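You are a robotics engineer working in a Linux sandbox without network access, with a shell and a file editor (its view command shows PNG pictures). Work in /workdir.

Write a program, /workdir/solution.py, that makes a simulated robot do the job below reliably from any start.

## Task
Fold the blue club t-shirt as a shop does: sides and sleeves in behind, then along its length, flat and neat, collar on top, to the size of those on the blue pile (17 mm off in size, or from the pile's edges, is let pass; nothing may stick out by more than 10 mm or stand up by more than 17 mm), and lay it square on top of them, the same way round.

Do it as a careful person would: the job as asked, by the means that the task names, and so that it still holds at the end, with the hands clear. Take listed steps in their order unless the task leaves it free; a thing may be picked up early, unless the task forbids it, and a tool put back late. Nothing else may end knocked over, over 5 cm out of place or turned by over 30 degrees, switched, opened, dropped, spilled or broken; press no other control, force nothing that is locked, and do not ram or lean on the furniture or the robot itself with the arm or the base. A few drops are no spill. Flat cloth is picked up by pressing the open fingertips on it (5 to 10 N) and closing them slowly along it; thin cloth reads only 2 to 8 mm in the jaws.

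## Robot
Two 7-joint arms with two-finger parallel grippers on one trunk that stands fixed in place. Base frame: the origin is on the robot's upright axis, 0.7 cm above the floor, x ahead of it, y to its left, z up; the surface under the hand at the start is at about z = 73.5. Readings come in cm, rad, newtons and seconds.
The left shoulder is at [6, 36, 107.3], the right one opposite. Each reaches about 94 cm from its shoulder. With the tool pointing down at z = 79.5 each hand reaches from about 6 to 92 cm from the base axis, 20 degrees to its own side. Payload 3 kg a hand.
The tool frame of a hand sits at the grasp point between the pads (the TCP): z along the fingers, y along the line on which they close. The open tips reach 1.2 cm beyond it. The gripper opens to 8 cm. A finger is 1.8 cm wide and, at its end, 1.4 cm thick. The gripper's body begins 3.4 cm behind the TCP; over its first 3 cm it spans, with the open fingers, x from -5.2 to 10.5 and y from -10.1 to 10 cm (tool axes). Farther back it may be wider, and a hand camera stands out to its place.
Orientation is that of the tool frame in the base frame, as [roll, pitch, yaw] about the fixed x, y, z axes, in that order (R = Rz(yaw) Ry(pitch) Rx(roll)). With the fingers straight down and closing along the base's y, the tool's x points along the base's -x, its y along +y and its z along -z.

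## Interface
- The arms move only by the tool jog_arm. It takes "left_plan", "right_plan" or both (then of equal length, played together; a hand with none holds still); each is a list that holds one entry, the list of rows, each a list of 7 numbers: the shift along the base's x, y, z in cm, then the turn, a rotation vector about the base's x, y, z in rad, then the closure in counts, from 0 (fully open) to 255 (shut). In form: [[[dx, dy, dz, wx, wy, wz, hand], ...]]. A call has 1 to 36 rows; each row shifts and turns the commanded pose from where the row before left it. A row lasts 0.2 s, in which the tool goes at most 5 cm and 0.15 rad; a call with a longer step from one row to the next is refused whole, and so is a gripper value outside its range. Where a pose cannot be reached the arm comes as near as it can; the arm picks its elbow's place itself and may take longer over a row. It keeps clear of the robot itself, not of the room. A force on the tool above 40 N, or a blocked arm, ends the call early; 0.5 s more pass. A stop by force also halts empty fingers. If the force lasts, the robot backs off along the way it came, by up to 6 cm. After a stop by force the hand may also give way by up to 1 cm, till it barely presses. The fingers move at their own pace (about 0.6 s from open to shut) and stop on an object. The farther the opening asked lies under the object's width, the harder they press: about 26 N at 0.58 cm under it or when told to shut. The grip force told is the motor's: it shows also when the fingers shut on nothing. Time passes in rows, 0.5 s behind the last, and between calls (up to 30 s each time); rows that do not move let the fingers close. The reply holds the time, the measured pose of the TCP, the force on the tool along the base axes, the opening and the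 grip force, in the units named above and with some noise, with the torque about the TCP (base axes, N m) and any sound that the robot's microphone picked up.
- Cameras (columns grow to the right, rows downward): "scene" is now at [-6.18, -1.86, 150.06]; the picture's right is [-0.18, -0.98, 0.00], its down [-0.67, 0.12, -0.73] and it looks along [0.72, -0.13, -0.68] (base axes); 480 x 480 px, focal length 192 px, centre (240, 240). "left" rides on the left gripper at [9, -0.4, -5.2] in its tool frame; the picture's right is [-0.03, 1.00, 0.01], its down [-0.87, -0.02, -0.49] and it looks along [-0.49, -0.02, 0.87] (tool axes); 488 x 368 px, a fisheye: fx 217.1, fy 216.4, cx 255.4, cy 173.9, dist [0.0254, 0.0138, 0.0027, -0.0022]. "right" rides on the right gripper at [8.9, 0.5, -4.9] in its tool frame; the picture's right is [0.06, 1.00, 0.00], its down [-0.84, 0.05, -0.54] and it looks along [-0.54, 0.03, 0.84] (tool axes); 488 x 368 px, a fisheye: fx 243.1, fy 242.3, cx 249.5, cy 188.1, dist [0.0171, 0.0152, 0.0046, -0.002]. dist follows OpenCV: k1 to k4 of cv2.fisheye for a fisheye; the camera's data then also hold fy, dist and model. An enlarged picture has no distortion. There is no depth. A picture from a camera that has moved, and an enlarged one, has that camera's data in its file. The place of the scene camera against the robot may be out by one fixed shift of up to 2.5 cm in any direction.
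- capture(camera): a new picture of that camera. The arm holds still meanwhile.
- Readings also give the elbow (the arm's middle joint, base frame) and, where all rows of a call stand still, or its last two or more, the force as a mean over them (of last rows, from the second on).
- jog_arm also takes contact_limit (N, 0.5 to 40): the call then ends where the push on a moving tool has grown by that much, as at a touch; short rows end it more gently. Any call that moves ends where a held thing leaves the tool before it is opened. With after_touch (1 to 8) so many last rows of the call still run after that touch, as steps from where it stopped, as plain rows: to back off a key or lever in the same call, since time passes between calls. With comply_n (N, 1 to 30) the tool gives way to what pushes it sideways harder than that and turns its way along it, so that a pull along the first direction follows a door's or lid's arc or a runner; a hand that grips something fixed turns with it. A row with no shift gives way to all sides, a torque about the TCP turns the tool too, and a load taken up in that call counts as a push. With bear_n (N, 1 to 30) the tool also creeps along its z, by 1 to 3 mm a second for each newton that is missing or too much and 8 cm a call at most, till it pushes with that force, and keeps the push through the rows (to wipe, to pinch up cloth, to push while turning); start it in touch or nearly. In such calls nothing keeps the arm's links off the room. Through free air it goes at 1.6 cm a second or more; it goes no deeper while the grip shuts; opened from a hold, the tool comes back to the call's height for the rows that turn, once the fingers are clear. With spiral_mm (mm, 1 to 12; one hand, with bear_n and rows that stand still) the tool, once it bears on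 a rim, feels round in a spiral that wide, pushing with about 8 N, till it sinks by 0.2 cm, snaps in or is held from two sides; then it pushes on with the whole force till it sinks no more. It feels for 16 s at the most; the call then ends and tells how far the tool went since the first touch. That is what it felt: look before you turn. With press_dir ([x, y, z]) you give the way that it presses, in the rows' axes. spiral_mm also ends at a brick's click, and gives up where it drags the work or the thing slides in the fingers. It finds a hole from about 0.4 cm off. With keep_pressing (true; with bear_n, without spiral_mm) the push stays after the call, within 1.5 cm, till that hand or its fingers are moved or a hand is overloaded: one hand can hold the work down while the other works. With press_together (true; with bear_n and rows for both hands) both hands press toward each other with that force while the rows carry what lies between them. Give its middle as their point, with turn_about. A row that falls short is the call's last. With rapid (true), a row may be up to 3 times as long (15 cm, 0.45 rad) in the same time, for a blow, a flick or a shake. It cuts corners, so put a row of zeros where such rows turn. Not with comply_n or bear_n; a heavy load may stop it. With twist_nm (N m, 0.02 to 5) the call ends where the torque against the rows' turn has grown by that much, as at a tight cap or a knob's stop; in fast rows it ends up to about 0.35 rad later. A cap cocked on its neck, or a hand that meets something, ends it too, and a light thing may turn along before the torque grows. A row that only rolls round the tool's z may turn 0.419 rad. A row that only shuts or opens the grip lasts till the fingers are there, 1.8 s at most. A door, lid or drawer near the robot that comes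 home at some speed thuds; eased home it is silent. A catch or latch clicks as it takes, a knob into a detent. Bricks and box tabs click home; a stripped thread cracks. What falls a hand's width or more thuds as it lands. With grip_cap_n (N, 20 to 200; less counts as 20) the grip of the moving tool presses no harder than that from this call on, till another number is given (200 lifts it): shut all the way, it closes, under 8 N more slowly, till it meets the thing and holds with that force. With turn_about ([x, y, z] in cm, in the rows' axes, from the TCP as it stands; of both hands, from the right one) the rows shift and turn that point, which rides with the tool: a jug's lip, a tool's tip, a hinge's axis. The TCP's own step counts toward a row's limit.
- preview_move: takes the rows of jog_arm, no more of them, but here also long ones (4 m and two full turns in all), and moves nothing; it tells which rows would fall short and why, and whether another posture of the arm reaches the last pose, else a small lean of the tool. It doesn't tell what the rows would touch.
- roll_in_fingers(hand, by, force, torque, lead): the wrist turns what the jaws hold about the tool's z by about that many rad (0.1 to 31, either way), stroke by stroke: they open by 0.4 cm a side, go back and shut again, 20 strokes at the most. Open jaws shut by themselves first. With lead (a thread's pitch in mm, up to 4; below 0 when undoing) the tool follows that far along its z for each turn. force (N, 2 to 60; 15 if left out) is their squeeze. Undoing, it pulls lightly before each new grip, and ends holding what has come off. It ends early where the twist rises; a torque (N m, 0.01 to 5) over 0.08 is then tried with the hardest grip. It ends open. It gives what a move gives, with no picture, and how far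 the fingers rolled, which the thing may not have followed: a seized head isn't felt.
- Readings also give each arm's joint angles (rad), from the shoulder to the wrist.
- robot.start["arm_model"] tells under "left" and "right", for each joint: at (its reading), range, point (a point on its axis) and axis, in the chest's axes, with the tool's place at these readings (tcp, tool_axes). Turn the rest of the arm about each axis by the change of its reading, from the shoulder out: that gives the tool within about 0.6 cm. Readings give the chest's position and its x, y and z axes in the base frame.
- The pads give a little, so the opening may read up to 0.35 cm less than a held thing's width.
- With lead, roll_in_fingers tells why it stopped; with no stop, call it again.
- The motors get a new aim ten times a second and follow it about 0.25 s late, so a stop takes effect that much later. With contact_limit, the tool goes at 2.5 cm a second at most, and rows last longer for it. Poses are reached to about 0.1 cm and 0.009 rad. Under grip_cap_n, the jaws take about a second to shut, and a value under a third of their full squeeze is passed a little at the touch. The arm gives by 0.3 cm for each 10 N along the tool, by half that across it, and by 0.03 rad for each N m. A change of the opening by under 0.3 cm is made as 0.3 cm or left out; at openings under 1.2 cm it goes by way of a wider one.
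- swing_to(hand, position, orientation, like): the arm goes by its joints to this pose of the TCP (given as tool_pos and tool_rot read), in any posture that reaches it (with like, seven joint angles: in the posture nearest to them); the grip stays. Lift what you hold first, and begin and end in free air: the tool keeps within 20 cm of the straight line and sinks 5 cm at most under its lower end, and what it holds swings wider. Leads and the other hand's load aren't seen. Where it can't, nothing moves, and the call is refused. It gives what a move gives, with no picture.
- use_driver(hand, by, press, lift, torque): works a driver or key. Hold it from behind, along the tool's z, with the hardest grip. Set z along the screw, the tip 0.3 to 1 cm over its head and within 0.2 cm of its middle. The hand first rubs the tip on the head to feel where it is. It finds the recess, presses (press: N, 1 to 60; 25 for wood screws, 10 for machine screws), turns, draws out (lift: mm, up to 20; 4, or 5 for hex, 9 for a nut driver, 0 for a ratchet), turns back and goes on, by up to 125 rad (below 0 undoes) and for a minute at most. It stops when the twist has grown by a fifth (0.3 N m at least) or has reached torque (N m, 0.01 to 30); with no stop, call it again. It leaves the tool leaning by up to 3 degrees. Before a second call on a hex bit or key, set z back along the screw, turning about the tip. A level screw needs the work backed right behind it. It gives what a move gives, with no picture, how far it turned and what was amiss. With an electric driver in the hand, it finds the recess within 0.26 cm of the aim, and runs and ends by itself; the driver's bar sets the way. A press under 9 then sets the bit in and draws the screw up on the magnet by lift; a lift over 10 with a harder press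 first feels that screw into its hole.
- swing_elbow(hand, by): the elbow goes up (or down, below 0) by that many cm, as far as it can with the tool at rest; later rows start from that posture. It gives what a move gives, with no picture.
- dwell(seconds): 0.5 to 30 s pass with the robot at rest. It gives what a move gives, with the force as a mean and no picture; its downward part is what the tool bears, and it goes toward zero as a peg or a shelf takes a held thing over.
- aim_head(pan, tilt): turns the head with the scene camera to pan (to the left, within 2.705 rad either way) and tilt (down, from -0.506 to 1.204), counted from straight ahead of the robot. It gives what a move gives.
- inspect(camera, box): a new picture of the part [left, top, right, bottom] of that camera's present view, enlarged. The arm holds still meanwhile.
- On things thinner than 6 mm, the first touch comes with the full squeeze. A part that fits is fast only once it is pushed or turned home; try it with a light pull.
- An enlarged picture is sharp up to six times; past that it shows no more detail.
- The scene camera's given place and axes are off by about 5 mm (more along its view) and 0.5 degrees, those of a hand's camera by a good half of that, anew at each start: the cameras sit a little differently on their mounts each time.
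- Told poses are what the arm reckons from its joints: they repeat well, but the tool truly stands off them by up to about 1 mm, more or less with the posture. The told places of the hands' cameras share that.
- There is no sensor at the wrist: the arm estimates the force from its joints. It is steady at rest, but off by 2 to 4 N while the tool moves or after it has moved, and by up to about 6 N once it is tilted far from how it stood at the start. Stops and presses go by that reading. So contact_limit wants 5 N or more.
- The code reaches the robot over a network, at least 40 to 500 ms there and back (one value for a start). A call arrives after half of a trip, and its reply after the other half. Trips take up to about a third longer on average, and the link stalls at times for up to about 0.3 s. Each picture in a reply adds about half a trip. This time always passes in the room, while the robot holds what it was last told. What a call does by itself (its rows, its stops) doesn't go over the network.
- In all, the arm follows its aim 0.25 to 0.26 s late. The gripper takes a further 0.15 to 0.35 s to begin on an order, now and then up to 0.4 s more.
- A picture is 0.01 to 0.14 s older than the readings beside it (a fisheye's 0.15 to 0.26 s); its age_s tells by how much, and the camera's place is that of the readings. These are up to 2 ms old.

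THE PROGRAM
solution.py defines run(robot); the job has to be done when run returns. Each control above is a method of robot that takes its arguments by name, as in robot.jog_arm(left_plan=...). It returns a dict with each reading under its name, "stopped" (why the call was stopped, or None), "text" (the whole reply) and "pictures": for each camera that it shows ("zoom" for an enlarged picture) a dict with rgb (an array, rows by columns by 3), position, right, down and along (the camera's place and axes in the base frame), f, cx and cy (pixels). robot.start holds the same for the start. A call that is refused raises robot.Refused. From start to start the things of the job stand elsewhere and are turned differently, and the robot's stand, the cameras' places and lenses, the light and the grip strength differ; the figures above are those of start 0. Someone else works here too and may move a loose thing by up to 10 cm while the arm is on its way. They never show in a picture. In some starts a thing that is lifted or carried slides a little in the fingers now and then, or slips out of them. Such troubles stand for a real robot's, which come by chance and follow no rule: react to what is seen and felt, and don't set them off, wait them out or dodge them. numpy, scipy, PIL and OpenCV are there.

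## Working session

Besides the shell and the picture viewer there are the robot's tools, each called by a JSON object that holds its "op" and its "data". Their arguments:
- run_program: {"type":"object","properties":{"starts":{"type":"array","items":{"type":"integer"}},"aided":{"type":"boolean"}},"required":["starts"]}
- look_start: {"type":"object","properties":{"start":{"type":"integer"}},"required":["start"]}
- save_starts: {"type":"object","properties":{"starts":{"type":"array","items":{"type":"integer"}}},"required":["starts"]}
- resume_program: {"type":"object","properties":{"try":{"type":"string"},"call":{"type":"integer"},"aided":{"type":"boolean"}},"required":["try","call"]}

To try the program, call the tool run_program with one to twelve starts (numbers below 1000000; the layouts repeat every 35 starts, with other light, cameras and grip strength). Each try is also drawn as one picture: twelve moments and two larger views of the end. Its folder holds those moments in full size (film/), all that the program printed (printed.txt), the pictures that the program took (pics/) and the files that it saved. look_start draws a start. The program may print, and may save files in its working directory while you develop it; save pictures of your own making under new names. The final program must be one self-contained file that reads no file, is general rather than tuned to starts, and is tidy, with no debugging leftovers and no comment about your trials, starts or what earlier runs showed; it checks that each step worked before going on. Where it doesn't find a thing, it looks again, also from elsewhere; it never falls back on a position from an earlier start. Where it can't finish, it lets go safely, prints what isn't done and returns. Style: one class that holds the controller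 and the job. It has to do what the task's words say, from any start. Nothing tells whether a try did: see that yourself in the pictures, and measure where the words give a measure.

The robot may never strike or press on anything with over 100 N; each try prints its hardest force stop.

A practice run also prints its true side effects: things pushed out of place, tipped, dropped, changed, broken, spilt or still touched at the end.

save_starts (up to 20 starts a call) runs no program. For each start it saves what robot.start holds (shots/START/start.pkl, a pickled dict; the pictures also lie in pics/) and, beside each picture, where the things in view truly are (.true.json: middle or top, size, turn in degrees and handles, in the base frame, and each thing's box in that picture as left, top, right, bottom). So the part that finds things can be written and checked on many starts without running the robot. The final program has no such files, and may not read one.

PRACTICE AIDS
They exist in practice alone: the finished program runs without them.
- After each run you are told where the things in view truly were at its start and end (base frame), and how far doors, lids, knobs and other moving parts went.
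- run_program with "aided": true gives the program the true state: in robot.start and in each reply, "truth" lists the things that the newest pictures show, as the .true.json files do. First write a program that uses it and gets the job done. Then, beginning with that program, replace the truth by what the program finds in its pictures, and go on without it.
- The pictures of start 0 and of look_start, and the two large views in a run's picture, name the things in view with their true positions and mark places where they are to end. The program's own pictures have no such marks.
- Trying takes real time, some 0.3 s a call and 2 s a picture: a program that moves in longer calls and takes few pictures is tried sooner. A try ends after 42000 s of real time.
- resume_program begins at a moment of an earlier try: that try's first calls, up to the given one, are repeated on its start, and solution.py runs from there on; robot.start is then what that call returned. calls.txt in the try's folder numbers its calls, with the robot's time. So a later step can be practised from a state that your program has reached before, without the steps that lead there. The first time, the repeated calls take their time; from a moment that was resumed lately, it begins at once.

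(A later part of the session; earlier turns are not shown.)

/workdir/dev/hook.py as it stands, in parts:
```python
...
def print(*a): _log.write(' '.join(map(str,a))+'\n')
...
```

{"op": "run_program", "data": {"starts": [0,2,3,7,12,17,18,25], "aided": true}}

```text
start 0: the program ran to its end; ended at 710 s after 410 calls; force stops 0; side effects: club tee is still touched; picture: runs/053_start0/film.png
truly, at the start (base frame, cm): blue club t-shirt middle [64.9, -3.9, 76.1], its own corners (two of the hem, then the upper outer ends) [[66.6, -4.9, 73.6], [64.1, 1.3, 73.6], [62.5, 5.2, 74.0], [70.4, -12.2, 73.6]], the middle of its top edge [66.6, 7.4, 73.6], 24% lying open; folded club t-shirt middle [67.0, -35.3, 76.5]; red spare spool middle [56.7, 46.0, 75.4], turned -76.0 degrees; blue washer tub middle [45.9, 48.4, 75.5], turned -52.0 degrees; folded club t-shirt middle [67.6, -35.9, 74.5]; pink leader spool middle [64.5, 49.7, 75.4], turned -142.0 degrees; orange bearing carton middle [48.3, 54.2, 75.6], turned -121.0 degrees; purple wax stick middle [63.4, 57.4, 76.3], turned -141.0 degrees; yellow grease jar middle [55.5, 59.2, 75.5], turned -88.0 degrees
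truly, at the end (base frame, cm): blue club t-shirt middle [61.1, 18.8, 79.0], its own corners (two of the hem, then the upper outer ends) [[62.8, -6.5, 73.8], [53.4, 6.3, 75.7], [59.4, 36.8, 83.3], [65.5, 14.3, 73.6]], the middle of its top edge [60.2, 33.7, 83.2], 34% lying open; red spare spool middle [56.7, 46.0, 75.4], turned -76.0 degrees; pink leader spool middle [64.5, 49.7, 75.4], turned -142.0 degrees; blue washer tub middle [45.9, 48.4, 75.5], turned -52.0 degrees; folded club t-shirt middle [67.0, -35.3, 76.5]; folded club t-shirt middle [67.6, -35.9, 74.5]; purple wax stick middle [63.4, 57.4, 76.3], turned -141.0 degrees; orange bearing carton middle [48.3, 54.2, 75.6], turned -121.0 degrees; amber oil dropper middle [69.9, 57.5, 77.7], turned -110.0 degrees; green cleaner bottle middle [81.6, 49.6, 78.1], turned -148.0 degrees; yellow grease jar middle [55.5, 59.2, 75.5], turned -88.0 degrees; white swab tube middle [75.9, 58.5, 77.1], turned -51.0 degrees

start 2: the program ran to its end; ended at 212 s after 180 calls; force stops 0; side effects: club tee is still touched; picture: runs/053_start2/film.png
truly, at the start (base frame, cm): blue club t-shirt middle [74.8, -7.4, 75.8], its own corners (two of the hem, then the upper outer ends) [[76.5, -8.2, 73.3], [73.5, -2.3, 73.3], [71.5, 1.5, 73.7], [80.9, -15.2, 73.3]], the middle of its top edge [75.5, 4.0, 73.3], 24% lying open; blue washer tub middle [50.0, 39.2, 75.2], turned -37.0 degrees; pink leader spool middle [64.7, 36.6, 75.1], turned -119.0 degrees; red spare spool middle [58.8, 41.6, 75.1], turned -89.0 degrees; orange bearing carton middle [43.1, 41.8, 75.3], turned -74.0 degrees; green cleaner bottle middle [74.5, 39.9, 77.8], turned -65.0 degrees; purple wax stick middle [56.4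, 48.9, 76.0], turned -42.0 degrees; yellow grease jar middle [49.7, 49.8, 75.2], turned -79.0 degrees; amber oil dropper middle [61.8, 52.2, 77.4], turned -55.0 degrees
truly, at the end (base frame, cm): blue club t-shirt middle [68.2, 0.2, 92.7], its own corners (two of the hem, then the upper outer ends) [[68.8, -0.9, 73.4], [68.6, 1.4, 74.6], [71.1, 2.6, 95.1], [76.6, -0.4, 89.2]], the middle of its top edge [69.8, 1.7, 107.4], 11% lying open; folded club t-shirt middle [83.6, -38.5, 76.2]; folded club t-shirt middle [82.9, -38.9, 74.2]

start 3: the program ran to its end; ended at 755 s after 325 calls; force stops 0; side effects: club tee is still touched; picture: runs/053_start3/film.png
truly, at the start (base frame, cm): blue club t-shirt middle [47.4, 0.6, 77.7], its own corners (two of the hem, then the upper outer ends) [[49.2, 0.3, 75.2], [44.8, 5.3, 75.2], [41.9, 8.4, 75.6], [55.3, -5.3, 75.2]], the middle of its top edge [45.0, 11.9, 75.2], 24% lying open; folded club t-shirt middle [49.3, -30.5, 78.1]; folded club t-shirt middle [48.9, -31.3, 76.1]; green cleaner bottle middle [55.8, 49.5, 79.7], turned -118.0 degrees; pink leader spool middle [48.0, 48.7, 77.0], turned -127.0 degrees; white swab tube middle [52.8, 57.5, 78.7], turned -120.0 degrees; red spare spool middle [33.6, 47.4, 77.0], turned -41.0 degrees
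truly, at the end (base frame, cm): blue club t-shirt middle [43.7, 20.4, 93.2], its own corners (two of the hem, then the upper outer ends) [[40.6, 25.3, 75.2], [37.4, 20.0, 83.0], [46.4, 24.2, 112.4], [45.5, 17.3, 75.8]], the middle of its top edge [49.9, 22.7, 100.0], 12% lying open

start 7: the program ran to its end; ended at 728 s after 351 calls; force stops 0; side effects: club tee is still touched; picture: runs/053_start7/film.png
truly, at the start (base frame, cm): blue club t-shirt middle [59.1, -12.7, 76.4], its own corners (two of the hem, then the upper outer ends) [[60.8, -13.5, 74.0], [57.8, -7.5, 74.0], [55.9, -3.8, 74.4], [65.2, -20.5, 73.9]], the middle of its top edge [59.8, -1.2, 74.0], 24% lying open; folded club t-shirt middle [49.3, -43.8, 76.8]; folded club t-shirt middle [48.8, -44.4, 74.8]; green cleaner bottle middle [77.6, 36.2, 78.4], turned -78.0 degrees; pink leader spool middle [65.9, 41.3, 75.7], turned -61.0 degrees; blue washer tub middle [50.0, 40.5, 75.8], turned -68.0 degrees; red spare spool middle [59.0, 43.4, 75.7], turned -57.0 degrees; amber oil dropper middle [74.8, 42.4, 78.1], turned -105.0 degrees; purple wax stick middle [69.1, 48.8, 76.6], turned -118.0 degrees
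truly, at the end (base frame, cm): blue club t-shirt middle [63.4, -0.4, 74.3], its own corners (two of the hem, then the upper outer ends) [[38.3, -10.7, 74.9], [44.7, 19.0, 75.0], [75.2, 14.5, 74.0], [67.2, -20.2, 74.5]], the middle of its top edge [82.0, -4.4, 74.4], 94% lying open; green cleaner bottle middle [77.6, 36.2, 78.4], turned -78.0 degrees; white swab tube middle [85.5, 43.8, 77.4], turned -82.0 degrees; pink leader spool middle [65.9, 41.3, 75.7], turned -61.0 degrees; folded club t-shirt middle [49.3, -43.8, 76.8]; folded club t-shirt middle [48.8, -44.4, 74.8]; red spare spool middle [59.0, 43.4, 75.7], turned -57.0 degrees; purple wax stick middle [69.1, 48.8, 76.6], turned -118.0 degrees; blue washer tub middle [50.0, 40.5, 75.8], turned -68.0 degrees

start 12: the program ran to its end; ended at 724 s after 340 calls; force stops 1, the hardest at 40 N; side effects: club tee is still touched; picture: runs/053_start12/film.png
truly, at the start (base frame, cm): blue club t-shirt middle [55.8, -2.8, 76.2], its own corners (two of the hem, then the upper outer ends) [[57.6, -3.4, 73.8], [54.0, 2.2, 73.8], [51.6, 5.7, 74.2], [62.7, -9.9, 73.8]], the middle of its top edge [55.3, 8.7, 73.8], 24% lying open; green cleaner bottle middle [58.1, 49.7, 78.3], turned -65.0 degrees; folded club t-shirt middle [46.1, -32.5, 76.7]; folded club t-shirt middle [45.6, -33.2, 74.6]; pink leader spool middle [47.9, 47.5, 75.6], turned -122.0 degrees; white swab tube middle [56.6, 56.0, 77.3], turned -78.0 degrees; amber oil dropper middle [50.8, 57.6, 77.9], turned -31.0 degrees; red spare spool middle [38.6, 50.5, 75.6], turned -109.0 degrees
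truly, at the end (base frame, cm): blue club t-shirt middle [52.3, 5.6, 74.7], its own corners (two of the hem, then the upper outer ends) [[38.9, -6.6, 77.1], [40.2, 17.9, 76.1], [59.8, 13.0, 76.6], [67.3, -9.3, 73.8]], the middle of its top edge [69.0, 9.2, 73.8], 54% lying open; folded club t-shirt middle [46.1, -32.5, 76.7]; folded club t-shirt middle [45.6, -33.2, 74.6]; blue washer tub middle [27.2, 44.8, 75.7], turned -88.0 degrees; pink leader spool middle [47.9, 47.5, 75.6], turned -122.0 degrees; red spare spool middle [38.6, 50.5, 75.6], turned -109.0 degrees; orange bearing carton middle [29.2, 52.2, 75.8], turned -107.0 degrees; green cleaner bottle middle [58.1, 49.7, 78.3], turned -65.0 degrees; purple wax stick middle [41.1, 56.9, 76.5], turned -43.0 degrees; yellow grease jar middle [33.1, 58.7, 75.7], turned -141.0 degrees; amber oil dropper middle [50.8, 57.6, 77.9], turned -31.0 degrees; white swab tube middle [56.6, 56.0, 77.3], turned -78.0 degrees

start 17: the program ran to its end; ended at 760 s after 338 calls; force stops 0; side effects: club tee is still touched; picture: runs/053_start17/film.png
truly, at the start (base frame, cm): blue club t-shirt middle [49.7, 25.7, 77.4], its own corners (two of the hem, then the upper outer ends) [[51.4, 25.0, 75.0], [48.2, 30.8, 75.0], [46.1, 34.4, 75.4], [56.1, 18.2, 74.9]], the middle of its top edge [49.9, 37.2, 75.0], 23% lying open; red spare spool middle [35.4, 61.5, 76.8], turned -88.0 degrees; pink leader spool middle [42.8, 62.6, 76.8], turned -70.0 degrees; folded club t-shirt middle [65.1, -20.3, 77.8]; folded club t-shirt middle [64.6, -20.9, 75.8]; blue washer tub middle [23.0, 62.3, 76.9], turned -37.0 degrees; amber oil dropper middle [42.6, 73.7, 79.1], turned -64.0 degrees
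truly, at the end (base frame, cm): blue club t-shirt middle [50.8, 29.9, 105.5], its own corners (two of the hem, then the upper outer ends) [[64.4, 30.9, 101.6], [53.3, 30.8, 83.6], [46.7, 31.7, 85.6], [53.8, 28.1, 125.5]], the middle of its top edge [55.7, 33.9, 108.5], 15% lying open; green cleaner bottle middle [57.4, 72.1, 79.5], turned -60.0 degrees; pink leader spool middle [42.8, 62.6, 76.8], turned -70.0 degrees; red spare spool middle [35.4, 61.5, 76.8], turned -88.0 degrees; amber oil dropper middle [42.6, 73.7, 79.1], turned -64.0 degrees; white swab tube middle [50.1, 81.5, 78.5], turned -34.0 degrees; purple wax stick middle [36.0, 76.2, 77.7], turned -96.0 degrees; blue washer tub middle [23.0, 62.3, 76.9], turned -37.0 degrees; yellow grease jar middle [29.0, 74.9, 76.9], turned -44.0 degrees

start 18: the program ran to its end; ended at 680 s after 371 calls; force stops 0; side effects: club tee is still touched; picture: runs/053_start18/film.png
truly, at the start (base frame, cm): blue club t-shirt middle [58.5, -6.8, 76.7], its own corners (two of the hem, then the upper outer ends) [[60.4, -7.0, 74.2], [55.7, -2.3, 74.2], [52.7, 0.7, 74.6], [66.7, -12.2, 74.2]], the middle of its top edge [55.6, 4.3, 74.2], 24% lying open; folded club t-shirt middle [56.0, -43.9, 77.1]; folded club t-shirt middle [56.4, -44.6, 75.1]; red spare spool middle [48.9, 39.8, 76.0], turned -61.0 degrees; pink leader spool middle [56.1, 43.2, 76.0], turned -101.0 degrees; blue washer tub middle [40.9, 42.2, 76.1], turned -147.0 degrees; green cleaner bottle middle [72.7, 40.9, 78.7], turned -105.0 degrees
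truly, at the end (base frame, cm): blue club t-shirt middle [57.1, -5.8, 77.3], its own corners (two of the hem, then the upper outer ends) [[61.8, -1.1, 74.4], [53.0, -3.0, 76.7], [56.3, -7.3, 81.7], [48.7, -13.7, 74.2]], the middle of its top edge [66.7, -3.3, 75.5], 18% lying open; pink leader spool middle [56.1, 43.2, 76.0], turned -101.0 degrees; red spare spool middle [48.9, 39.8, 76.0], turned -61.0 degrees; green cleaner bottle middle [72.7, 40.9, 78.7], turned -105.0 degrees; purple wax stick middle [56.1, 51.5, 76.9], turned -70.0 degrees; amber oil dropper middle [65.4, 51.5, 78.3], turned -93.0 degrees; folded club t-shirt middle [56.0, -43.9, 77.1]; yellow grease jar middle [50.4, 51.0, 76.1], turned -93.0 degrees; folded club t-shirt middle [56.4, -44.6, 75.1]; blue washer tub middle [40.9, 42.2, 76.1], turned -147.0 degrees; orange bearing carton middle [42.6, 50.9, 76.2], turned -131.0 degrees; white swab tube middle [75.3, 52.8, 77.7], turned -115.0 degrees

start 25: the program ran to its end; ended at 2002 s after 2181 calls; force stops 0; side effects: club tee on the floor; picture: runs/053_start25/film.png
truly, at the start (base frame, cm): blue club t-shirt middle [68.4, 0.4, 76.0], its own corners (two of the hem, then the upper outer ends) [[70.3, 0.0, 73.6], [66.0, 5.1, 73.6], [63.2, 8.3, 74.0], [76.1, -5.7, 73.5]], the middle of its top edge [66.4, 11.7, 73.6], 24% lying open; blue washer tub middle [54.5, 49.3, 75.5], turned -116.0 degrees; red spare spool middle [65.5, 48.4, 75.4], turned -66.0 degrees; pink leader spool middle [74.0, 46.9, 75.4], turned -38.0 degrees; orange bearing carton middle [51.9, 60.7, 75.6], turned -120.0 degrees; folded club t-shirt middle [71.6, -34.6, 76.4]; purple wax stick middle [67.0, 60.7, 76.3], turned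 -48.0 degrees; folded club t-shirt middle [70.8, -34.6, 74.4]; yellow grease jar middle [58.1, 64.0, 75.5], turned -87.0 degrees
truly, at the end (base frame, cm): blue club t-shirt middle [48.3, 1.7, 1.4], its own corners (two of the hem, then the upper outer ends) [[34.1, 4.4, 0.1], [48.1, -10.3, 0.4], [53.4, -6.2, -0.6], [57.3, -6.1, 2.7]], the middle of its top edge [53.1, -0.4, -0.1], 23% lying open; blue washer tub middle [54.5, 49.3, 75.5], turned -116.0 degrees; red spare spool middle [65.5, 48.4, 75.4], turned -66.0 degrees; pink leader spool middle [74.0, 46.9, 75.4], turned -38.0 degrees; purple wax stick middle [67.0, 60.7, 76.3], turned -48.0 degrees; orange bearing carton middle [51.9, 60.7, 75.6], turned -120.0 degrees; yellow grease jar middle [58.1, 64.0, 75.5], turned -87.0 degrees; amber oil dropper middle [74.8, 62.2, 77.7], turned -116.0 degrees; green cleaner bottle middle [85.7, 54.9, 78.1], turned -56.0 degrees; white swab tube middle [85.0, 61.0, 77.1], turned -73.0 degrees
```

```bash
cd /workdir; python3 dev/brief.py 053 | sed 's/<drop.>//g; s/; the command[a-z ]*//g; s/(the readings are from after the stop)//g' | cut -c1-1100
```

```text
0:  h4.10 P D S3-s3/39 Ly AW h1-H2/27 (0 .67.62 41) SH TO S12-s8/27 **DROP**  D h8-s9/39 Ly AW H2-s2/36 (0 .43.39 41) TO h1-S1/39 P D h1-N6/44 Ly AW H2-s8/37 (0 .45.40 38) TO h0-S2/39 (0 .75.64 45) P D >209:right hand : row 15 (row 15: the arm would meet the other arm; short by 1.5 cm and 0.105 rad) <a pose was out of reach.> D >212:right hand : row 3 (row 3: the arm would meet the other arm; short by 1.6 cm and 0.105 rad) <a pose was out of reach.> D >215:right hand : row 3 (row 3: the arm would meet the other arm; short by 1.9 cm and 0.14 rad) <a pose was out of reach.> D >218:right hand : row 3 (row 3: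 the arm would meet the other arm; short by 1.9 cm and 0.14 rad) <a pose was out of reach.> D >221:right hand : row 3 (row 3: the arm would meet the other arm; short by 1.9 cm and 0.14 rad) <a pose was out of reach.> D >224:right hand : row 3 (row 3: the arm would meet the other arm; short by 1.9 cm and 0.14 rad) <a pose was out of reach.> D >227:right hand : row 3 (row 3: the arm would meet the other arm; short by 1.8 cm and 0.122 rad) <a pose was out of reach.> D >230:right hand : 
2:  h3.80 P D **DROP**  >47:stopped in row 5 (left hand): the arm was blocked (arm near the other arm)>48:right hand : row 1 (row 1: the arm would meet the other arm; short by 0.6 cm and 0.017 rad) <a pose was out of reach.> P D >63:left hand : row 9 (row 9: joint 1 at its end (1 is at the shoulder); short by 0.7 cm and 0.017 rad) <a pose was out of reach.> D >66:left hand : row 3 (row 3: joint 1 at its end (1 is at the shoulder); short by 3.8 cm and 0.122 rad) <a pose was out of reach.> D >69:left hand : row 3 (row 3: joint 1 at its end (1 is at the shoulder); short by 3.8 cm and 0.122 rad) <a pose was out of reach.> D >72:left hand : row 3 (row 3: joint 1 at its end (1 is at the shoulder); short by 3.8 cm and 0.122 rad) <a pose was out of reach.> D >75:left hand : row 3 (row 3: joint 1 at its end (1 is at the shoulder); short by 3.8 cm and 0.122 rad) <a pose was out of reach.> D >78:left hand : row 3 (row 3: joint 1 at its end (1 is at the shoulder); short by 3.7 cm and 0.122 rad) <a pose was out of reach.> D >81:left hand : row 3 (row 3: joint 1 at its end (1 is at the shoulder); 
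3:  h3.40 P D S2-s4/40 Ly AW h2-H4/26 (0 .53.49 42) SH TO S12-s11/27 **DROP**  P D s3-S2/35 Ly AW H3-h3/28 (0 .45.61 42) FLIP AW h2-H2/26 (0 .53.52 36) AW h3-H2/26 (0 .53.51 38) AW h1-H2/26 (0 .55.50 38) AW h2-H4/25 (0 .56.56 36) P D S3-s1/39 Ly AW h2-H2/27 (1 .52.53 43) SH TO S11-s12/27 **DROP**  D H1-N13/36 Ly AW h3-H3/28 (0 .56.46 43) SH TO S6-N11/25 **DROP**  D <STOP limit> n323 t754 real5407
7:  h3.60 P D S2-s3/39 Ly AW h2-H2/28 (0 .58.57 43) SH TO S10-s9/27 **DROP**  D h2-s11/40 Ly AW S3-N7/22 P D S2-H1/43 Ly S2-s2/41 Ly >155:stopped in row 6 (left hand): the held thing left the tool<the cloth slipped out of the fingers.> D h4-s2/37 Ly h4-s2/39 Ly <the pinch caught no cloth.> h3-s2/38 Ly S2-s1/38 Ly AW h2-H1/29 (1 .51.54 44) SH TO S13-s11/27 **DROP**  D S12-H2/41 Ly AW S2-h3/36 (0 .35.35 41) S1-s2/45 Ly (0 .73.69 35) AW h1-H1/29 (1 .52.55 44) SH TO <STOP limit> n349 t727 real5419
12:  h3.40 P D **DROP**  P D N1-H10/34 Ly AW S2-h7/38 (0 .40.46 37) >96:left hand would fall short: row 5, 6 (row 5: the arm would meet the other arm; short by 1.1 cm and 0.0 rad) S2-s2/44 Ly (0 .73.65 34) AW h2-H2/27 (1 .56.54 44) SH TO S11-s11/27 **DROP**  D h1-s12/38 Ly H1-s3/33 Ly (0 .71.49 40) S2-s4/30 Ly (0 .54.56 36) AW h2-H3/24 (0 .54.55 44) SH TO S12-s10/27 **DROP**  D >228:stopped in row 1 (right hand): the force on the tool passed its limit at 40 N S12-H1/43 Ly AW S4-h1/32 (0 .39.44 37) >260:left hand would fall short: row 6 (row 6: joint 1, 2 at its end (1 is at the shoulder); short by 0.4 cm and 0.0 rad) TO s2-H2/38 AW H1-h1/28 (0 .65.60 38) AW H2-h2/26 (0 .51.52 38) FLIP AW h1-H2/25 <STOP limit> n338 t723 real5463
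17:  h3.00 P D S2-s2/38 Ly AW h2-H3/28 (0 .65.60 41) SH TO S10-s11/27 **DROP**  D S10-s2/34 Ly (0 .59.58 37) AW h1-H2/28 (1 .58.62 43) SH TO S10-s11/27 **DROP**  P D S1-s3/37 Ly AW h1-H1/27 (0 .68.49 42) SH TO S12-s11/27 **DROP**  D h1-s12/41 Ly AW h2-H2/27 (1 .66.57 42) SH TO S11-s10/27 **DROP**  D S11-H1/42 Ly AW N5-s1/21 (0 .44.70 44) S1-s1/43 Ly AW h1-H2/28 (1 .59.59 43) SH TO S11-s12/27 **DROP**  P D <STOP limit> n336 t758 real5427
18:  h3.00 P D **DROP**  P D N2-h4/32 Ly AW S1-H2/44 TO N5-s1/21 (0 .27.62 42) AW s8-H2/29 TO S1-h1/36 (0 .58.63 46) S0-s2/44 Ly P D S3-s7/37 Ly AW h2-H3/28 (1 .53.62 44) SH TO S11-s12/27 **DROP**  P D >242:right hand : row 6 (row 6: the arm would meet the other arm; short by 1.6 cm and 0.105 rad) <a pose was out of reach.> D >245:right hand : row 3 (row 3: the arm would meet the other arm; short by 2.1 cm and 0.14 rad) <a pose was out of reach.> D >248:right hand : row 3 (row 3: the arm would meet the other arm; short by 2.1 cm and 0.14 rad) <a pose was out of reach.> D >251:right hand : row 3 (row 3: the arm would meet the other arm; short by 1.8 cm and 0.122 rad) <a pose was out of reach.> D >254:right hand : row 3 (row 3: the arm would meet the other arm; short by 2.2 cm and 0.14 rad) <a pose was out of reach.> D >257:right hand : row 8 (row 8: the arm would meet the other arm; short by 0.4 cm and 0.035 rad) <a pose was out of reach.> D >260:right hand : row 3 (row 3: the arm would meet the other arm; short by 2.0 cm and 0.122 rad) <a pose was out of reach.> D >263:right hand : r
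25:  h3.70 P D **DROP**  P D go <no trailing corner was seen.> P D go <no trailing corner was seen.> P D h2-s1/41 Ly S2-s2/39 Ly AW h2-H2/27 (0 .47.59 37) SH TO S10-s13/28 **DROP**  D S10-H5/42 Ly <the pinch caught no cloth.> <the pinch caught no cloth.> P D S1-H7/38 Ly AW S2-s2/33 <the shirt was not found.> <the shirt was not found.> <the shirt was not found.> <the shirt was not found.> <the shirt was not found.> <the shirt was not found.> <the shirt was not found.> <the shirt was not found.> <the shirt was not found.> <the shirt was not found.> <the shirt was not found.> <the shirt was not found.> <the shirt was not found.> <the shirt was not found.> <the shirt was not found.> <the shirt was not found.> <the shirt was not found.> <the shirt was not found.> <the shirt was not found.> <the shirt was not found.> <the shirt was not found.> <the shirt was not found.> <the shirt was not found.> <the shirt was not found.> <the shirt was not found.> <the shirt was not found.> <the shirt could not be spread out.> go OFF max 4.0 top -68.1 neck [ 9.5 -26.8] hem [ -1. -33.1] foldc [-43.8 -43.3
```

```bash
cd /workdir; python3 - <<'EOF'
import glob,re
print('normal',sorted(re.search(r'fit (\S+) axis \S+ crease \d+ hem 2',open(f).read())[1] for f in glob.glob('runs/0[45][890]_*/log.txt') if 'hem 2' in open(f).read()))
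o=[]
for f in glob.glob('runs/053*/log.txt'):
    L=[l for l in open(f) if l.split()[0] in('fit','holds','pick','look')]
    for a,b in zip(L,L[1:]):
        if 'hem 2' in a and 'holds' in b: o.append(a.split()[1]+':'+re.sub(r'[\d/-]','',b.split()[1]).upper())
print(*sorted(o))
EOF
grep "^20[4-9] " runs/053_start0/arm.txt | tr -s ' ' | cut -c1-200; grep "^6[0-3] " runs/053_start2/arm.txt | tr -s ' '| cut -c1-200; python3 dev/view.py 6 250 $(ls runs/053_start3/v*.pkl | sed -n 9,13p) $(ls runs/053_start0/v*.pkl | sed -n 14p)
```

```text
normal ['0.85', '0.86', '0.86', '0.86', '0.87', '0.87', '0.87', '0.87', '0.87', '0.87', '0.87', '0.88', '0.88', '0.88', '0.88', '0.88', '0.88', '0.88', '0.88', '0.88', '0.89', '0.89', '0.89', '0.89', '0.89', '0.89', '0.89', '0.89', '0.89', '0.89', '0.90', '0.91']
0.80:HH 0.82:HH 0.83:HH 0.83:HH 0.83:HH 0.84:HH 0.84:HH 0.84:HH 0.84:HH 0.84:HH 0.85:HH 0.85:HS 0.86:SS 0.87:HH 0.87:HH 0.87:HH 0.87:HH 0.88:HH 0.88:HH 0.88:HH 0.88:SH 0.88:SS 0.89:HH 0.90:HH 0.90:SS 0.91:HH 0.91:HS 0.93:HS 0.95:HH
206 jog_a t405.3 wall 51 [58. 40. 30. -1.6 0. -0. ] e[ 13. 37. 139.] q[-0.1 -0. 0.1 2.2 0. 1. -1.7] | [58.5 27.4 2.1 -1. -0. 0.3] e[ 27. -11. 108.] q[ 0.9 1.3 -0.2 0.8 0.5 0.8 1.6]
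207 jog_a t406.9 wall 50 [58. 40. 30. -1.6 0. -0. ] e[ 13. 37. 139.] q[-0.1 -0. 0.1 2.2 0. 1. -1.7] | [58.5 27.6 2. -1. -0. 0.3] e[ 27. -11. 107.] q[ 0.9 1.3 -0.2 0.8 0.5 0.8 1.6]
208 jog_a t408.2 wall 50 [58. 40. 30. -1.6 0. -0. ] e[ 13. 37. 139.] q[-0.1 -0. 0.1 2.2 0. 1. -1.7] | [58.5 27.6 1.7 -1. -0. 0.3] e[ 27. -11. 107.] q[ 0.9 1.3 -0.2 0.8 0.5 0.8 1.6]
209 jog_a t411.8 wall 45 [58.2 39.9 30. -1.6 -0. 0. ] e[ 13. 37. 139.] q[-0.1 -0. 0.1 2.2 0. 1. -1.7] | [59. 21.2 37.3 0.4 -0. 0.2] e[ 25. -16. 124.] q[ 0.8 0.8 -0.1 0.9 0.2 1.4 0.4]
60 jog_a t87.9 wall 45 [73. 14.6 2.2 -2.9 -0. 0. ] e[ 38. 41. 113.] q[ 2.8 -1.2 -2.2 1.4 -1.1 1. -2.1] | [ 59.9 -38.2 30. 1.8 0. -0. ] e[ 15. -36. 139.] q[ 0. 0. -0. 2.2 -0. 1. -1.8]
61 jog_a t89.5 wall 45 [73.1 14.6 1.5 -2.9 0. -0. ] e[ 38. 41. 112.] q[ 2.8 -1.3 -2.2 1.4 -1.1 1. -2.1] | [ 59.8 -38.2 30. 1.8 0. -0. ] e[ 15. -36. 139.] q[ 0. 0. -0. 2.2 -0. 1. -1.8]
62 jog_a t91.9 wall 45 [73.1 14.6 1.5 -2.9 -0. 0. ] e[ 38. 41. 112.] q[ 2.8 -1.3 -2.2 1.4 -1.1 1. -2.1] | [ 59.8 -38.3 30. 1.8 0. -0. ] e[ 15. -36. 139.] q[ 0. 0. -0. 2.2 -0. 1. -1.8]
63 jog_a t95.2 wall 45 [71. 4. 32.1 -2.3 0. 0. ] e[ 37. 36. 118.] q[ 2.9 -1.2 -1.6 1.2 -1.2 1.7 -1.4] | [ 59.8 -38.5 30. 1.8 -0. -0. ] e[ 15. -36. 139.] q[ 0. 0. -0.1 2.2 -0. 1. -1.8]
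```

View /tmp/m.png

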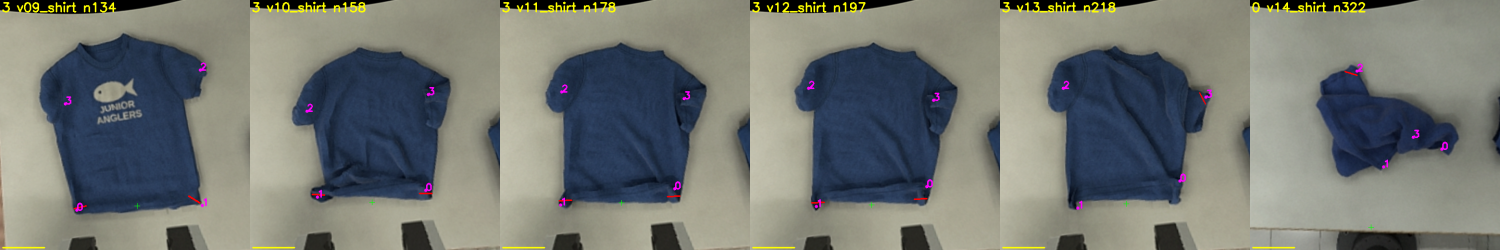

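```bash
cd /workdir && wc -l dev/main.py && sed -n 1,420p dev/main.py
```

```text
1310 dev/main.py
"""Folds the club t-shirt as a shop does and lays it on the pile.

Lengths are in cm and angles in rad. A pose is [x, y, height over the table,
yaw, lean x, lean y], where the lean is the way the fingers point off the
vertical. On a piece of cloth, v runs from its near end along it, u to its left.
"""
from contextlib import suppress
from itertools import combinations, cycle
from types import SimpleNamespace

import cv2
import numpy as np
from scipy import ndimage, stats
from scipy.spatial.transform import Rotation

HANDS = ("left", "right")
SIDE = {"left": 1, "right": -1}
OTHER = {"left": "right", "right": "left"}
SHOULDER = {hand: np.array([6.0, 36.0 * SIDE[hand], 107.3]) for hand in HANDS}
FINGERS_DOWN = Rotation.from_matrix(np.diag([-1.0, 1.0, -1.0]))
FINGER_TIP = 1.2                    # beyond the TCP
WRIST_BACK, WRIST_OFFSET = 20.7, 8.8
WRIST_NEAREST, WRIST_FARTHEST = 24.5, 70.8
WRIST_RANGE = 2.7                   # of the yaw, either way
EASY_REACH = 77.0                   # how far ahead both hands still work upright
ROUGH_TABLE_Z = 73.5
MOST_ROWS = 36                      # in one call

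SCALE = 5                           # pixels per cm in the plan views
PLAN_CORNER = np.array([10.0, -80.0])
PLAN = PLAN_CORNER + np.dstack(np.meshgrid(np.arange(105 * SCALE), np.arange(160 * SCALE))) / SCALE

# The rough cut of the shirt as u, v: hem, armpit, cuff, sleeve's tip, shoulder, collar, neck.
HALF_CUT = np.array([[15.5, 0], [15.5, 25], [19, 24.5], [24, 33], [15, 39.5], [5, 43.5], [0, 42.4]])
CUT = np.vstack([HALF_CUT, HALF_CUT[::-1] * [-1, 1]])
CORNERS = {"hem": CUT[[0, -1]], "sleeves": CUT[[3, -4]]}

HEM_SPAN = 27.5                     # between the hands that hold the hem's corners
FLAT = 0.7                          # the height of the spread shirt
TOLERANCE = 1.7                     # in size, and from the pile's edges
NARROWER = np.array([0.2, 2.4])     # than the pile, at the sleeves and at the hem
FOLD_LOSS = np.array([1.8, 0.7])    # width that the bend and the pinch take up there
GIVE = 0.9                          # how far pinched cloth gives before the folded shirt follows
STROKES = [(0, 14), (0, 17), (0, 10)]
PATS = [(0, 17), (0, 12), (0, 7), (0, 2), (3, 2), (3, 8), (3, 15), (-3, 15), (-3, 8), (-3, 2)]


def unit(vector):
    return np.asarray(vector, float) / (np.linalg.norm(vector) + 1e-12)


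def heading(angle):
    return np.array([np.cos(angle), np.sin(angle)])


def bearing(vector):
    return np.arctan2(vector[1], vector[0])


def left_of(vector):
    return np.array([-vector[1], vector[0]])


def wrap(angle):
    return (angle + np.pi) % (2 * np.pi) - np.pi


def disc(radius):
    return cv2.getStructuringElement(cv2.MORPH_ELLIPSE, (2 * round(radius * SCALE) + 1,) * 2)


def blurred(plan, radius):
    return cv2.GaussianBlur(plan, (0, 0), radius * SCALE)


class ShirtFolder:
    """The controller and the job. A step that has not worked raises RuntimeError."""

    def __init__(self, robot):
        self.robot = robot
        self.state = dict(robot.start)
        self.closure = {hand: 0 for hand in HANDS}
        self.table = ROUGH_TABLE_Z
        self.camera_shift = 0.0     # of the right hand's camera, along its view
        self.ahead = None           # square to the table's near edge
        self.near = None            # the near edge, along `ahead`
        self.mat = None             # where the free table ends on the left
        self.origin = None          # where the middle of the spread shirt's hem belongs
        self.pile = None
        self.shirt_at = None
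        self.misses = 0             # pinches in a row that caught nothing
        self.picks = 0              # how often the shirt was taken up by one tip
        self.lays = []              # since then: +1 where the hanging side was laid away, else -1

    # ------------------------------------------------------------------ motion

    def call(self, name, **arguments):
        try:
            reply = getattr(self.robot, name)(**arguments)
        except self.robot.Refused as refusal:
            raise RuntimeError(f"{name} was refused: {refusal}") from refusal
        self.state.update(reply)
        return reply

    def tool(self, hand):
        return (np.array(self.state[f"{hand}_tool_pos"], float),
                Rotation.from_euler("xyz", self.state[f"{hand}_tool_rot"]))

    @staticmethod
    def easy_yaw(hand, xy):
        """The yaw in the middle of the wrist's range."""
        return bearing(np.asarray(xy)[:2] - SHOULDER[hand][:2]) - SIDE[hand] * np.pi / 4

    def pose(self, hand, xy, height, camera, lean=(0, 0)):
        """The pose with the hand's camera on the side `camera`, as far as the wrist turns."""
        middle = self.easy_yaw(hand, xy)
        yaw = middle + np.clip(wrap(bearing(camera) + np.pi - middle), -WRIST_RANGE, WRIST_RANGE)
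        return np.array([*xy, height, yaw, *lean], float)

    def now(self, hand):
        position, rotation = self.tool(hand)
        fingers = rotation.apply([0, 0, 1])
        lean = unit(fingers[:2]) * np.arccos(np.clip(-fingers[2], -1, 1))
        camera = (Rotation.from_rotvec([lean[1], -lean[0], 0]).inv() * rotation).apply([1, 0, 0])
        model = self.state["arm_model"][hand]
        wrist = self.state[f"{hand}_joint angles"][6] - np.mean(model["range"][6])
        rough = self.easy_yaw(hand, position) + SIDE[hand] * wrist
        yaw = rough + wrap(bearing(-camera) - rough)
        return np.array([*position[:2], position[2] - self.table, yaw, *lean])

    @staticmethod
    def rotation(pose):
        return (Rotation.from_rotvec([pose[5], -pose[4], 0])
                * Rotation.from_rotvec([0, 0, pose[3]]) * FINGERS_DOWN)

    def stretch(self, hand, pose):
        """How far the wrist is from the shoulder."""
        fingers = self.rotation(pose).apply([0, 0, 1])
        wrist = pose[:3] + [0, 0, self.table] - WRIST_BACK * fingers - SHOULDER[hand]
        return np.hypot(wrist @ fingers, np.linalg.norm(np.cross(wrist, fingers)) - WRIST_OFFSET)

    def reaches(self, hand, pose):
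        return WRIST_NEAREST < self.stretch(hand, pose) < WRIST_FARTHEST

    def leant(self, hand, pose, way=None):
        """The pose, leaning as much as the reach demands: along the arm, unless a way is given."""
        way = unit(pose[:2] - SHOULDER[hand][:2]) if way is None else way
        for extra in np.arange(0, 0.86, 0.02) * np.sign(self.stretch(hand, pose) - WRIST_NEAREST):
            leaning = pose + [0, 0, 0, 0, *(extra * way)]
            if self.reaches(hand, leaning):
                break
        return leaning

    def frame(self, hand, pose):
        """The position and the rotation that stand for a pose."""
        pose = self.leant(hand, pose)
        return pose[:3] + [0, 0, self.table], self.rotation(pose)

    def grip(self, hand, xy, camera):
        """A pose on flat cloth. It leans only about the closing line, so that both tips touch."""
        pose = self.pose(hand, xy, 1.8, camera)
        if self.reaches(hand, pose):
            return pose
        outward = bearing(xy - SHOULDER[hand][:2])
        for freedom in (0.8, 0.5, 0.25, 0):
            way = heading(outward + np.clip(wrap(bearing(camera) - outward), -freedom, freedom))
            pose = self.leant(hand, self.pose(hand, xy, 1.8, way), way)
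            if np.linalg.norm(pose[4:]) < 0.4:
                break
        return pose

    def rows(self, waypoints, step, coarseness=1):
        """The rows that take the hands through waypoints, each a dict of poses by hand."""
        hands = list(waypoints[0])
        last = {hand: self.now(hand) for hand in hands}
        frames = [[self.tool(hand) for hand in hands]]
        for goal in waypoints:
            change = {hand: goal[hand] - last[hand] for hand in hands}
            parts = self.parts(change.values(), step * coarseness, 0.14 * coarseness)
            frames += [[self.frame(hand, last[hand] + change[hand] * (part + 1) / parts)
                        for hand in hands] for part in range(parts)]
            last = goal
        rows = {hand: [] for hand in hands}
        for before, after in zip(frames, frames[1:]):
            change = [np.r_[b[0] - a[0], (b[1] * a[1].inv()).as_rotvec()]
                      for a, b in zip(before, after)]
            parts = self.parts(change, 4.99 * coarseness, 0.149 * coarseness)
            for hand, shift in zip(hands, change):
                rows[hand] += [[*(shift / parts), self.closure[hand]]] * parts
        return rows

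    @staticmethod
    def plans(rows, first=0):
        return {f"{hand}_plan": [np.array(plan[first:first + MOST_ROWS], float).tolist()]
                for hand, plan in rows.items()}

    def feasible(self, *waypoints):
        """Whether the arms would get through the waypoints without falling short."""
        reply = self.call("preview_move", **self.plans(self.rows(waypoints, 4.8, 6)))
        return "fall short" not in reply["text"]

    def move(self, *waypoints, step=4.8, **options):
        """Takes the hands through waypoints, and tells whether a touch ended the move."""
        holding = [hand for hand in HANDS if self.holds(hand)]
        stopped = self.play(self.rows(waypoints, step), **options)
        if not all(self.holds(hand) for hand in holding):
            raise RuntimeError("the cloth slipped out of the fingers")
        if stopped and "contact_limit" not in options:
            raise RuntimeError(f"the arm was stopped: {stopped}")
        return stopped

    @staticmethod
    def parts(changes, step, turn):
        """Into how many rows these changes of pose have to be cut."""
        return int(np.ceil(max(max(np.linalg.norm(change[:3]) / step,
                                   np.linalg.norm(change[3:]) / turn, 1) for change in changes)))

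    def play(self, rows, **options):
        """Sends rows to the arms, and tells why they were stopped, if they were."""
        for first in range(0, len(next(iter(rows.values()))), MOST_ROWS):
            reply = self.call("jog_arm", **self.plans(rows, first), **options)
            if "out of reach" in reply["text"]:
                raise RuntimeError("a pose was out of reach")
            if reply["stopped"]:
                return reply["stopped"]
        return None

    def set_opening(self, hands, opening):
        """Sets the opening for the rows that follow."""
        for hand in hands:
            self.closure[hand] = round(255 * (1 - opening / 8))

    def stand(self, hands, rows=1, **options):
        return self.play({hand: [[0] * 6 + [self.closure[hand]]] * rows for hand in hands}, **options)

    def holds(self, hand):
        return self.closure[hand] == 255 and self.state[f"{hand}_gripper_width"] > 0.08

    def spot(self, ahead, left):
        """A place in the working area."""
        return self.origin + ahead * self.ahead + left * left_of(self.ahead)

    def rest_pose(self, hand):
        """Out of the other hand's way; on the right no farther out than the pile."""
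        leftward = left_of(self.ahead)
        ahead = (SHOULDER[hand][:2] - self.origin) @ self.ahead + 52
        side = 36 if hand == "left" else max(-36, (self.pile.centre - self.origin) @ leftward + 3)
        return self.pose(hand, self.spot(ahead, side), 30, SIDE[hand] * leftward)

    def rest(self, hands=HANDS):
        self.travel({hand: self.rest_pose(hand) for hand in hands})

    def travel(self, goal):
        """Takes empty hands through free air, in legs so short that the elbows stay upright."""
        start = self.lifted(0, goal)
        legs = 1 + int(max(abs(goal[hand][3] - start[hand][3]) for hand in goal) / 0.9)
        for share in np.linspace(0, 1, legs + 1)[1:]:
            leg = {hand: start[hand] + share * (goal[hand] - start[hand]) for hand in goal}
            try:
                self.move(leg)
            except RuntimeError:
                self.raise_elbows(leg)
                self.move(leg)
            self.raise_elbows(leg)

    def raise_elbows(self, hands):
        """Brings arms that have drifted sideways back upright, clear of the wall and each other."""
        for hand in hands:
            position, rotation = self.tool(hand)
            wrist = position - WRIST_BACK * rotation.apply([0, 0, 1]) - SHOULDER[hand]
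            elbow = self.state[f"{hand}_elbow"] - SHOULDER[hand]
            joints = np.array(self.state[f"{hand}_joint angles"])
            if np.abs(joints[[2, 4]]).max() > 1.3 or abs(elbow[:2] @ left_of(unit(wrist[:2]))) > 4:
                joints[[0, 1, 2, 4]] = -SIDE[hand] * bearing(wrist), joints[1] * np.cos(joints[2]), 0, 0
                with suppress(RuntimeError):
                    self.call("swing_to", hand=hand, position=position.tolist(), like=joints.tolist(),
                              orientation=list(self.state[f"{hand}_tool_rot"]))

    @staticmethod
    def raised(poses, *heights):
        """The poses higher up: all by one height, or each by its own."""
        return {hand: pose + [0, 0, by, 0, 0, 0] for (hand, pose), by in zip(poses.items(), cycle(heights))}

    def lifted(self, by, hands=HANDS):
        return self.raised({hand: self.now(hand) for hand in hands}, by)

    def press(self, grips, opening, view, force):
        """Sets the fingertips on the cloth at the given poses, if it still lies as in `view`."""
        self.set_opening(grips, opening)
        if view is not None:
            self.move(self.raised(grips, 9, 4))
            hand = next(iter(grips))
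            close = self.plan_view(self.picture(hand))
            around = close.seen & (np.linalg.norm(PLAN - grips[hand][:2], axis=2) < 6)
            if np.mean(close.cloth[around] != view.cloth[around]) > 0.25:
                raise RuntimeError("the shirt was moved")
        self.move(self.raised(grips, 9, 4), *(self.raised(grips, by) for by in (2, 0.7, 0)))
        self.stand(grips, rows=5, bear_n=force)

    def pinch(self, grips, opening, view=None, force=6, **while_closing):
        self.press(grips, opening, view, force)
        self.set_opening(grips, 0)
        for _ in range(3):
            if not self.stand(grips, **while_closing):
                break
        if not all(self.holds(hand) for hand in grips):
            self.misses += 1
            self.release(grips, opening, rise=5)
            raise RuntimeError("the pinch caught no cloth")
        self.misses = 0

    def inset(self, usual):
        """How far inside the outline to pinch: deeper after a miss."""
        return usual + 0.6 * (self.misses % 4)

    def release(self, hands, opening=3.3, drift=(0, 0), rise=8.5):
        """Opens the fingers and draws them up out of the cloth."""
        self.set_opening(hands, opening)
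        with suppress(RuntimeError):
            self.stand(hands)
        with suppress(RuntimeError):
            self.move({hand: self.now(hand) + [*drift, 4, 0, 0, 0] for hand in hands},
                      {hand: self.now(hand) + [*drift, rise, 0, 0, 0] for hand in hands})

    def let_go(self):
        """Lowers whatever is still held onto the working area and frees the hands."""
        holding = [hand for hand in HANDS if self.holds(hand)]
        idle = [hand for hand in HANDS if hand not in holding[-1:]]
        self.release(idle)
        self.rest(idle)
        for hand in holding[-1:]:
            pose = self.now(hand)
            self.move({hand: np.r_[self.spot(20, 0), max(pose[2], 8), pose[3], 0, 0]},
                      {hand: np.r_[self.spot(20, 12 * SIDE[hand]), 5, pose[3], 0, 0]})
            self.release([hand])
            self.rest([hand])

    # ------------------------------------------------------------------ vision

    def picture(self, camera):
        """A picture once the arms have settled, with each pixel's blueness against the room's grey."""
        self.call("dwell", seconds=0.7)
        shot = dict(self.call("capture", camera=camera)["pictures"][camera])
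        colour = cv2.GaussianBlur(shot["rgb"].astype(np.float32), (0, 0), 0.7) + 6
        blueness = np.log(colour[..., 2] / colour[..., 0])
        lit = colour.sum(axis=2) > 50
        greyish = lit & (blueness < np.percentile(blueness[lit], 25) + 0.3)
        shot["blueness"] = np.where(lit, blueness - np.median(blueness[greyish]), 0)
        shot["brightness"] = np.log(colour.sum(axis=2))
        if camera in HANDS:
            shot["gripper"] = (*self.tool(camera), self.state[f"{camera}_gripper_width"])
        if camera == "right":
            shot["position"] = shot["position"] + self.camera_shift * np.asarray(shot["along"])
        return shot

    @staticmethod
    def segment(shot, points):
        """What a picture shows on a grid of points in space."""
        rays = points - shot["position"]
        x, y, z = (rays @ shot[axis] for axis in ("right", "down", "along"))
        if shot.get("model") == "fisheye":
            radius = np.hypot(x, y) + 1e-9
            angle = np.arctan2(radius, z)
            gain = angle * np.polyval([*shot["dist"][::-1], 1], angle ** 2) / radius
        else:
            gain = 1 / np.maximum(z, 1e-3)
        column = (shot["cx"] + shot["f"] * x * gain).astype(np.float32)
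        row = (shot["cy"] + shot.get("fy", shot["f"]) * y * gain).astype(np.float32)
        rows, columns = shot["blueness"].shape
        seen = (z > 0) & (column > 0) & (column < columns - 1) & (row > 0) & (row < rows - 1)
        if "gripper" in shot:
            position, rotation, opening = shot["gripper"]
            eye, ways = rotation.inv().apply(shot["position"] - position), rays @ rotation.as_matrix()
            at_fingers = eye + ways * (eye[0] - 1) / np.maximum(-ways[..., :1], 1e-3)
            in_gap = np.abs(at_fingers[..., 1]) < 0.4 * opening - 0.5
            seen &= at_fingers[..., 2] > np.where(in_gap, -1.2, 1.6)
        blueness = cv2.remap(shot["blueness"], column, row, cv2.INTER_LINEAR) * seen
        blue = cv2.morphologyEx(np.uint8(blueness > 0.36), cv2.MORPH_CLOSE, disc(0.6))
        cloth = ndimage.binary_fill_holes(blue)
        emblem = cv2.morphologyEx(np.uint8(cloth & (blueness < 0.12)), cv2.MORPH_OPEN, disc(0.4))
        return SimpleNamespace(seen=seen, blueness=blueness, cloth=cloth, emblem=emblem > 0,
                               brightness=cv2.remap(shot["brightness"], column, row, cv2.INTER_LINEAR))

    def plan_view(self, shot, height=FLAT):
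        """The picture as a plan of what lies at this height over the free table."""
        view = self.segment(shot, np.dstack([PLAN, np.full(PLAN.shape[:2], self.table + height)]))
        if self.mat is not None:
            view.cloth &= PLAN @ left_of(self.ahead) < self.mat
            view.emblem &= view.cloth
        return view

    def picture_from_above(self, xy, height, shift=(0, 0), turn=None):
        """A picture by the right hand's camera from above a place, or shifted in the camera's axes.

        The camera is turned to the right of the arm's line: the more the nearer the place is,
        which keeps the elbow from going back toward the wall.
        """
        arm = xy - SHOULDER["right"][:2]
        camera = heading(bearing(arm) - (turn or np.interp(np.linalg.norm(arm), [52, 68], [2.4, 0.6])))
        xy = xy + (shift[0] - 6.3) * camera + shift[1] * left_of(camera)
        goal = {"right": self.pose("right", xy, height, camera, 0.4 * camera)}
        if self.origin is not None:
            goal["left"] = self.rest_pose("left")
        self.travel(goal)
        return self.picture("right")

    def relief(self, centre, lowest, highest):
        """A picture from above a place, and a plan of the cloth's heights around it.

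        Each height is the one at which three pictures agree best on the cloth's grain.
        """
        shots = [self.picture_from_above(centre, 27, shift) for shift in ((-4, 6), (-4, -5), (0, 0))]
        window = ndimage.find_objects(np.int8(np.abs(PLAN - centre).max(axis=2) < 17))[0]
        levels, agreement, cloth = np.arange(lowest, highest, 0.1), [], []
        for level in levels:
            grid = np.insert(PLAN[window], 2, self.table + level, axis=2)
            views = [self.segment(shot, grid) for shot in shots]
            grains = [view.brightness - blurred(view.brightness, 0.4) for view in views]
            grains = np.array([grain / np.sqrt(blurred(grain ** 2, 0.4) + 1e-5) for grain in grains])
            shared = (grains * np.roll(grains, 1, axis=0)).sum(axis=0)
```

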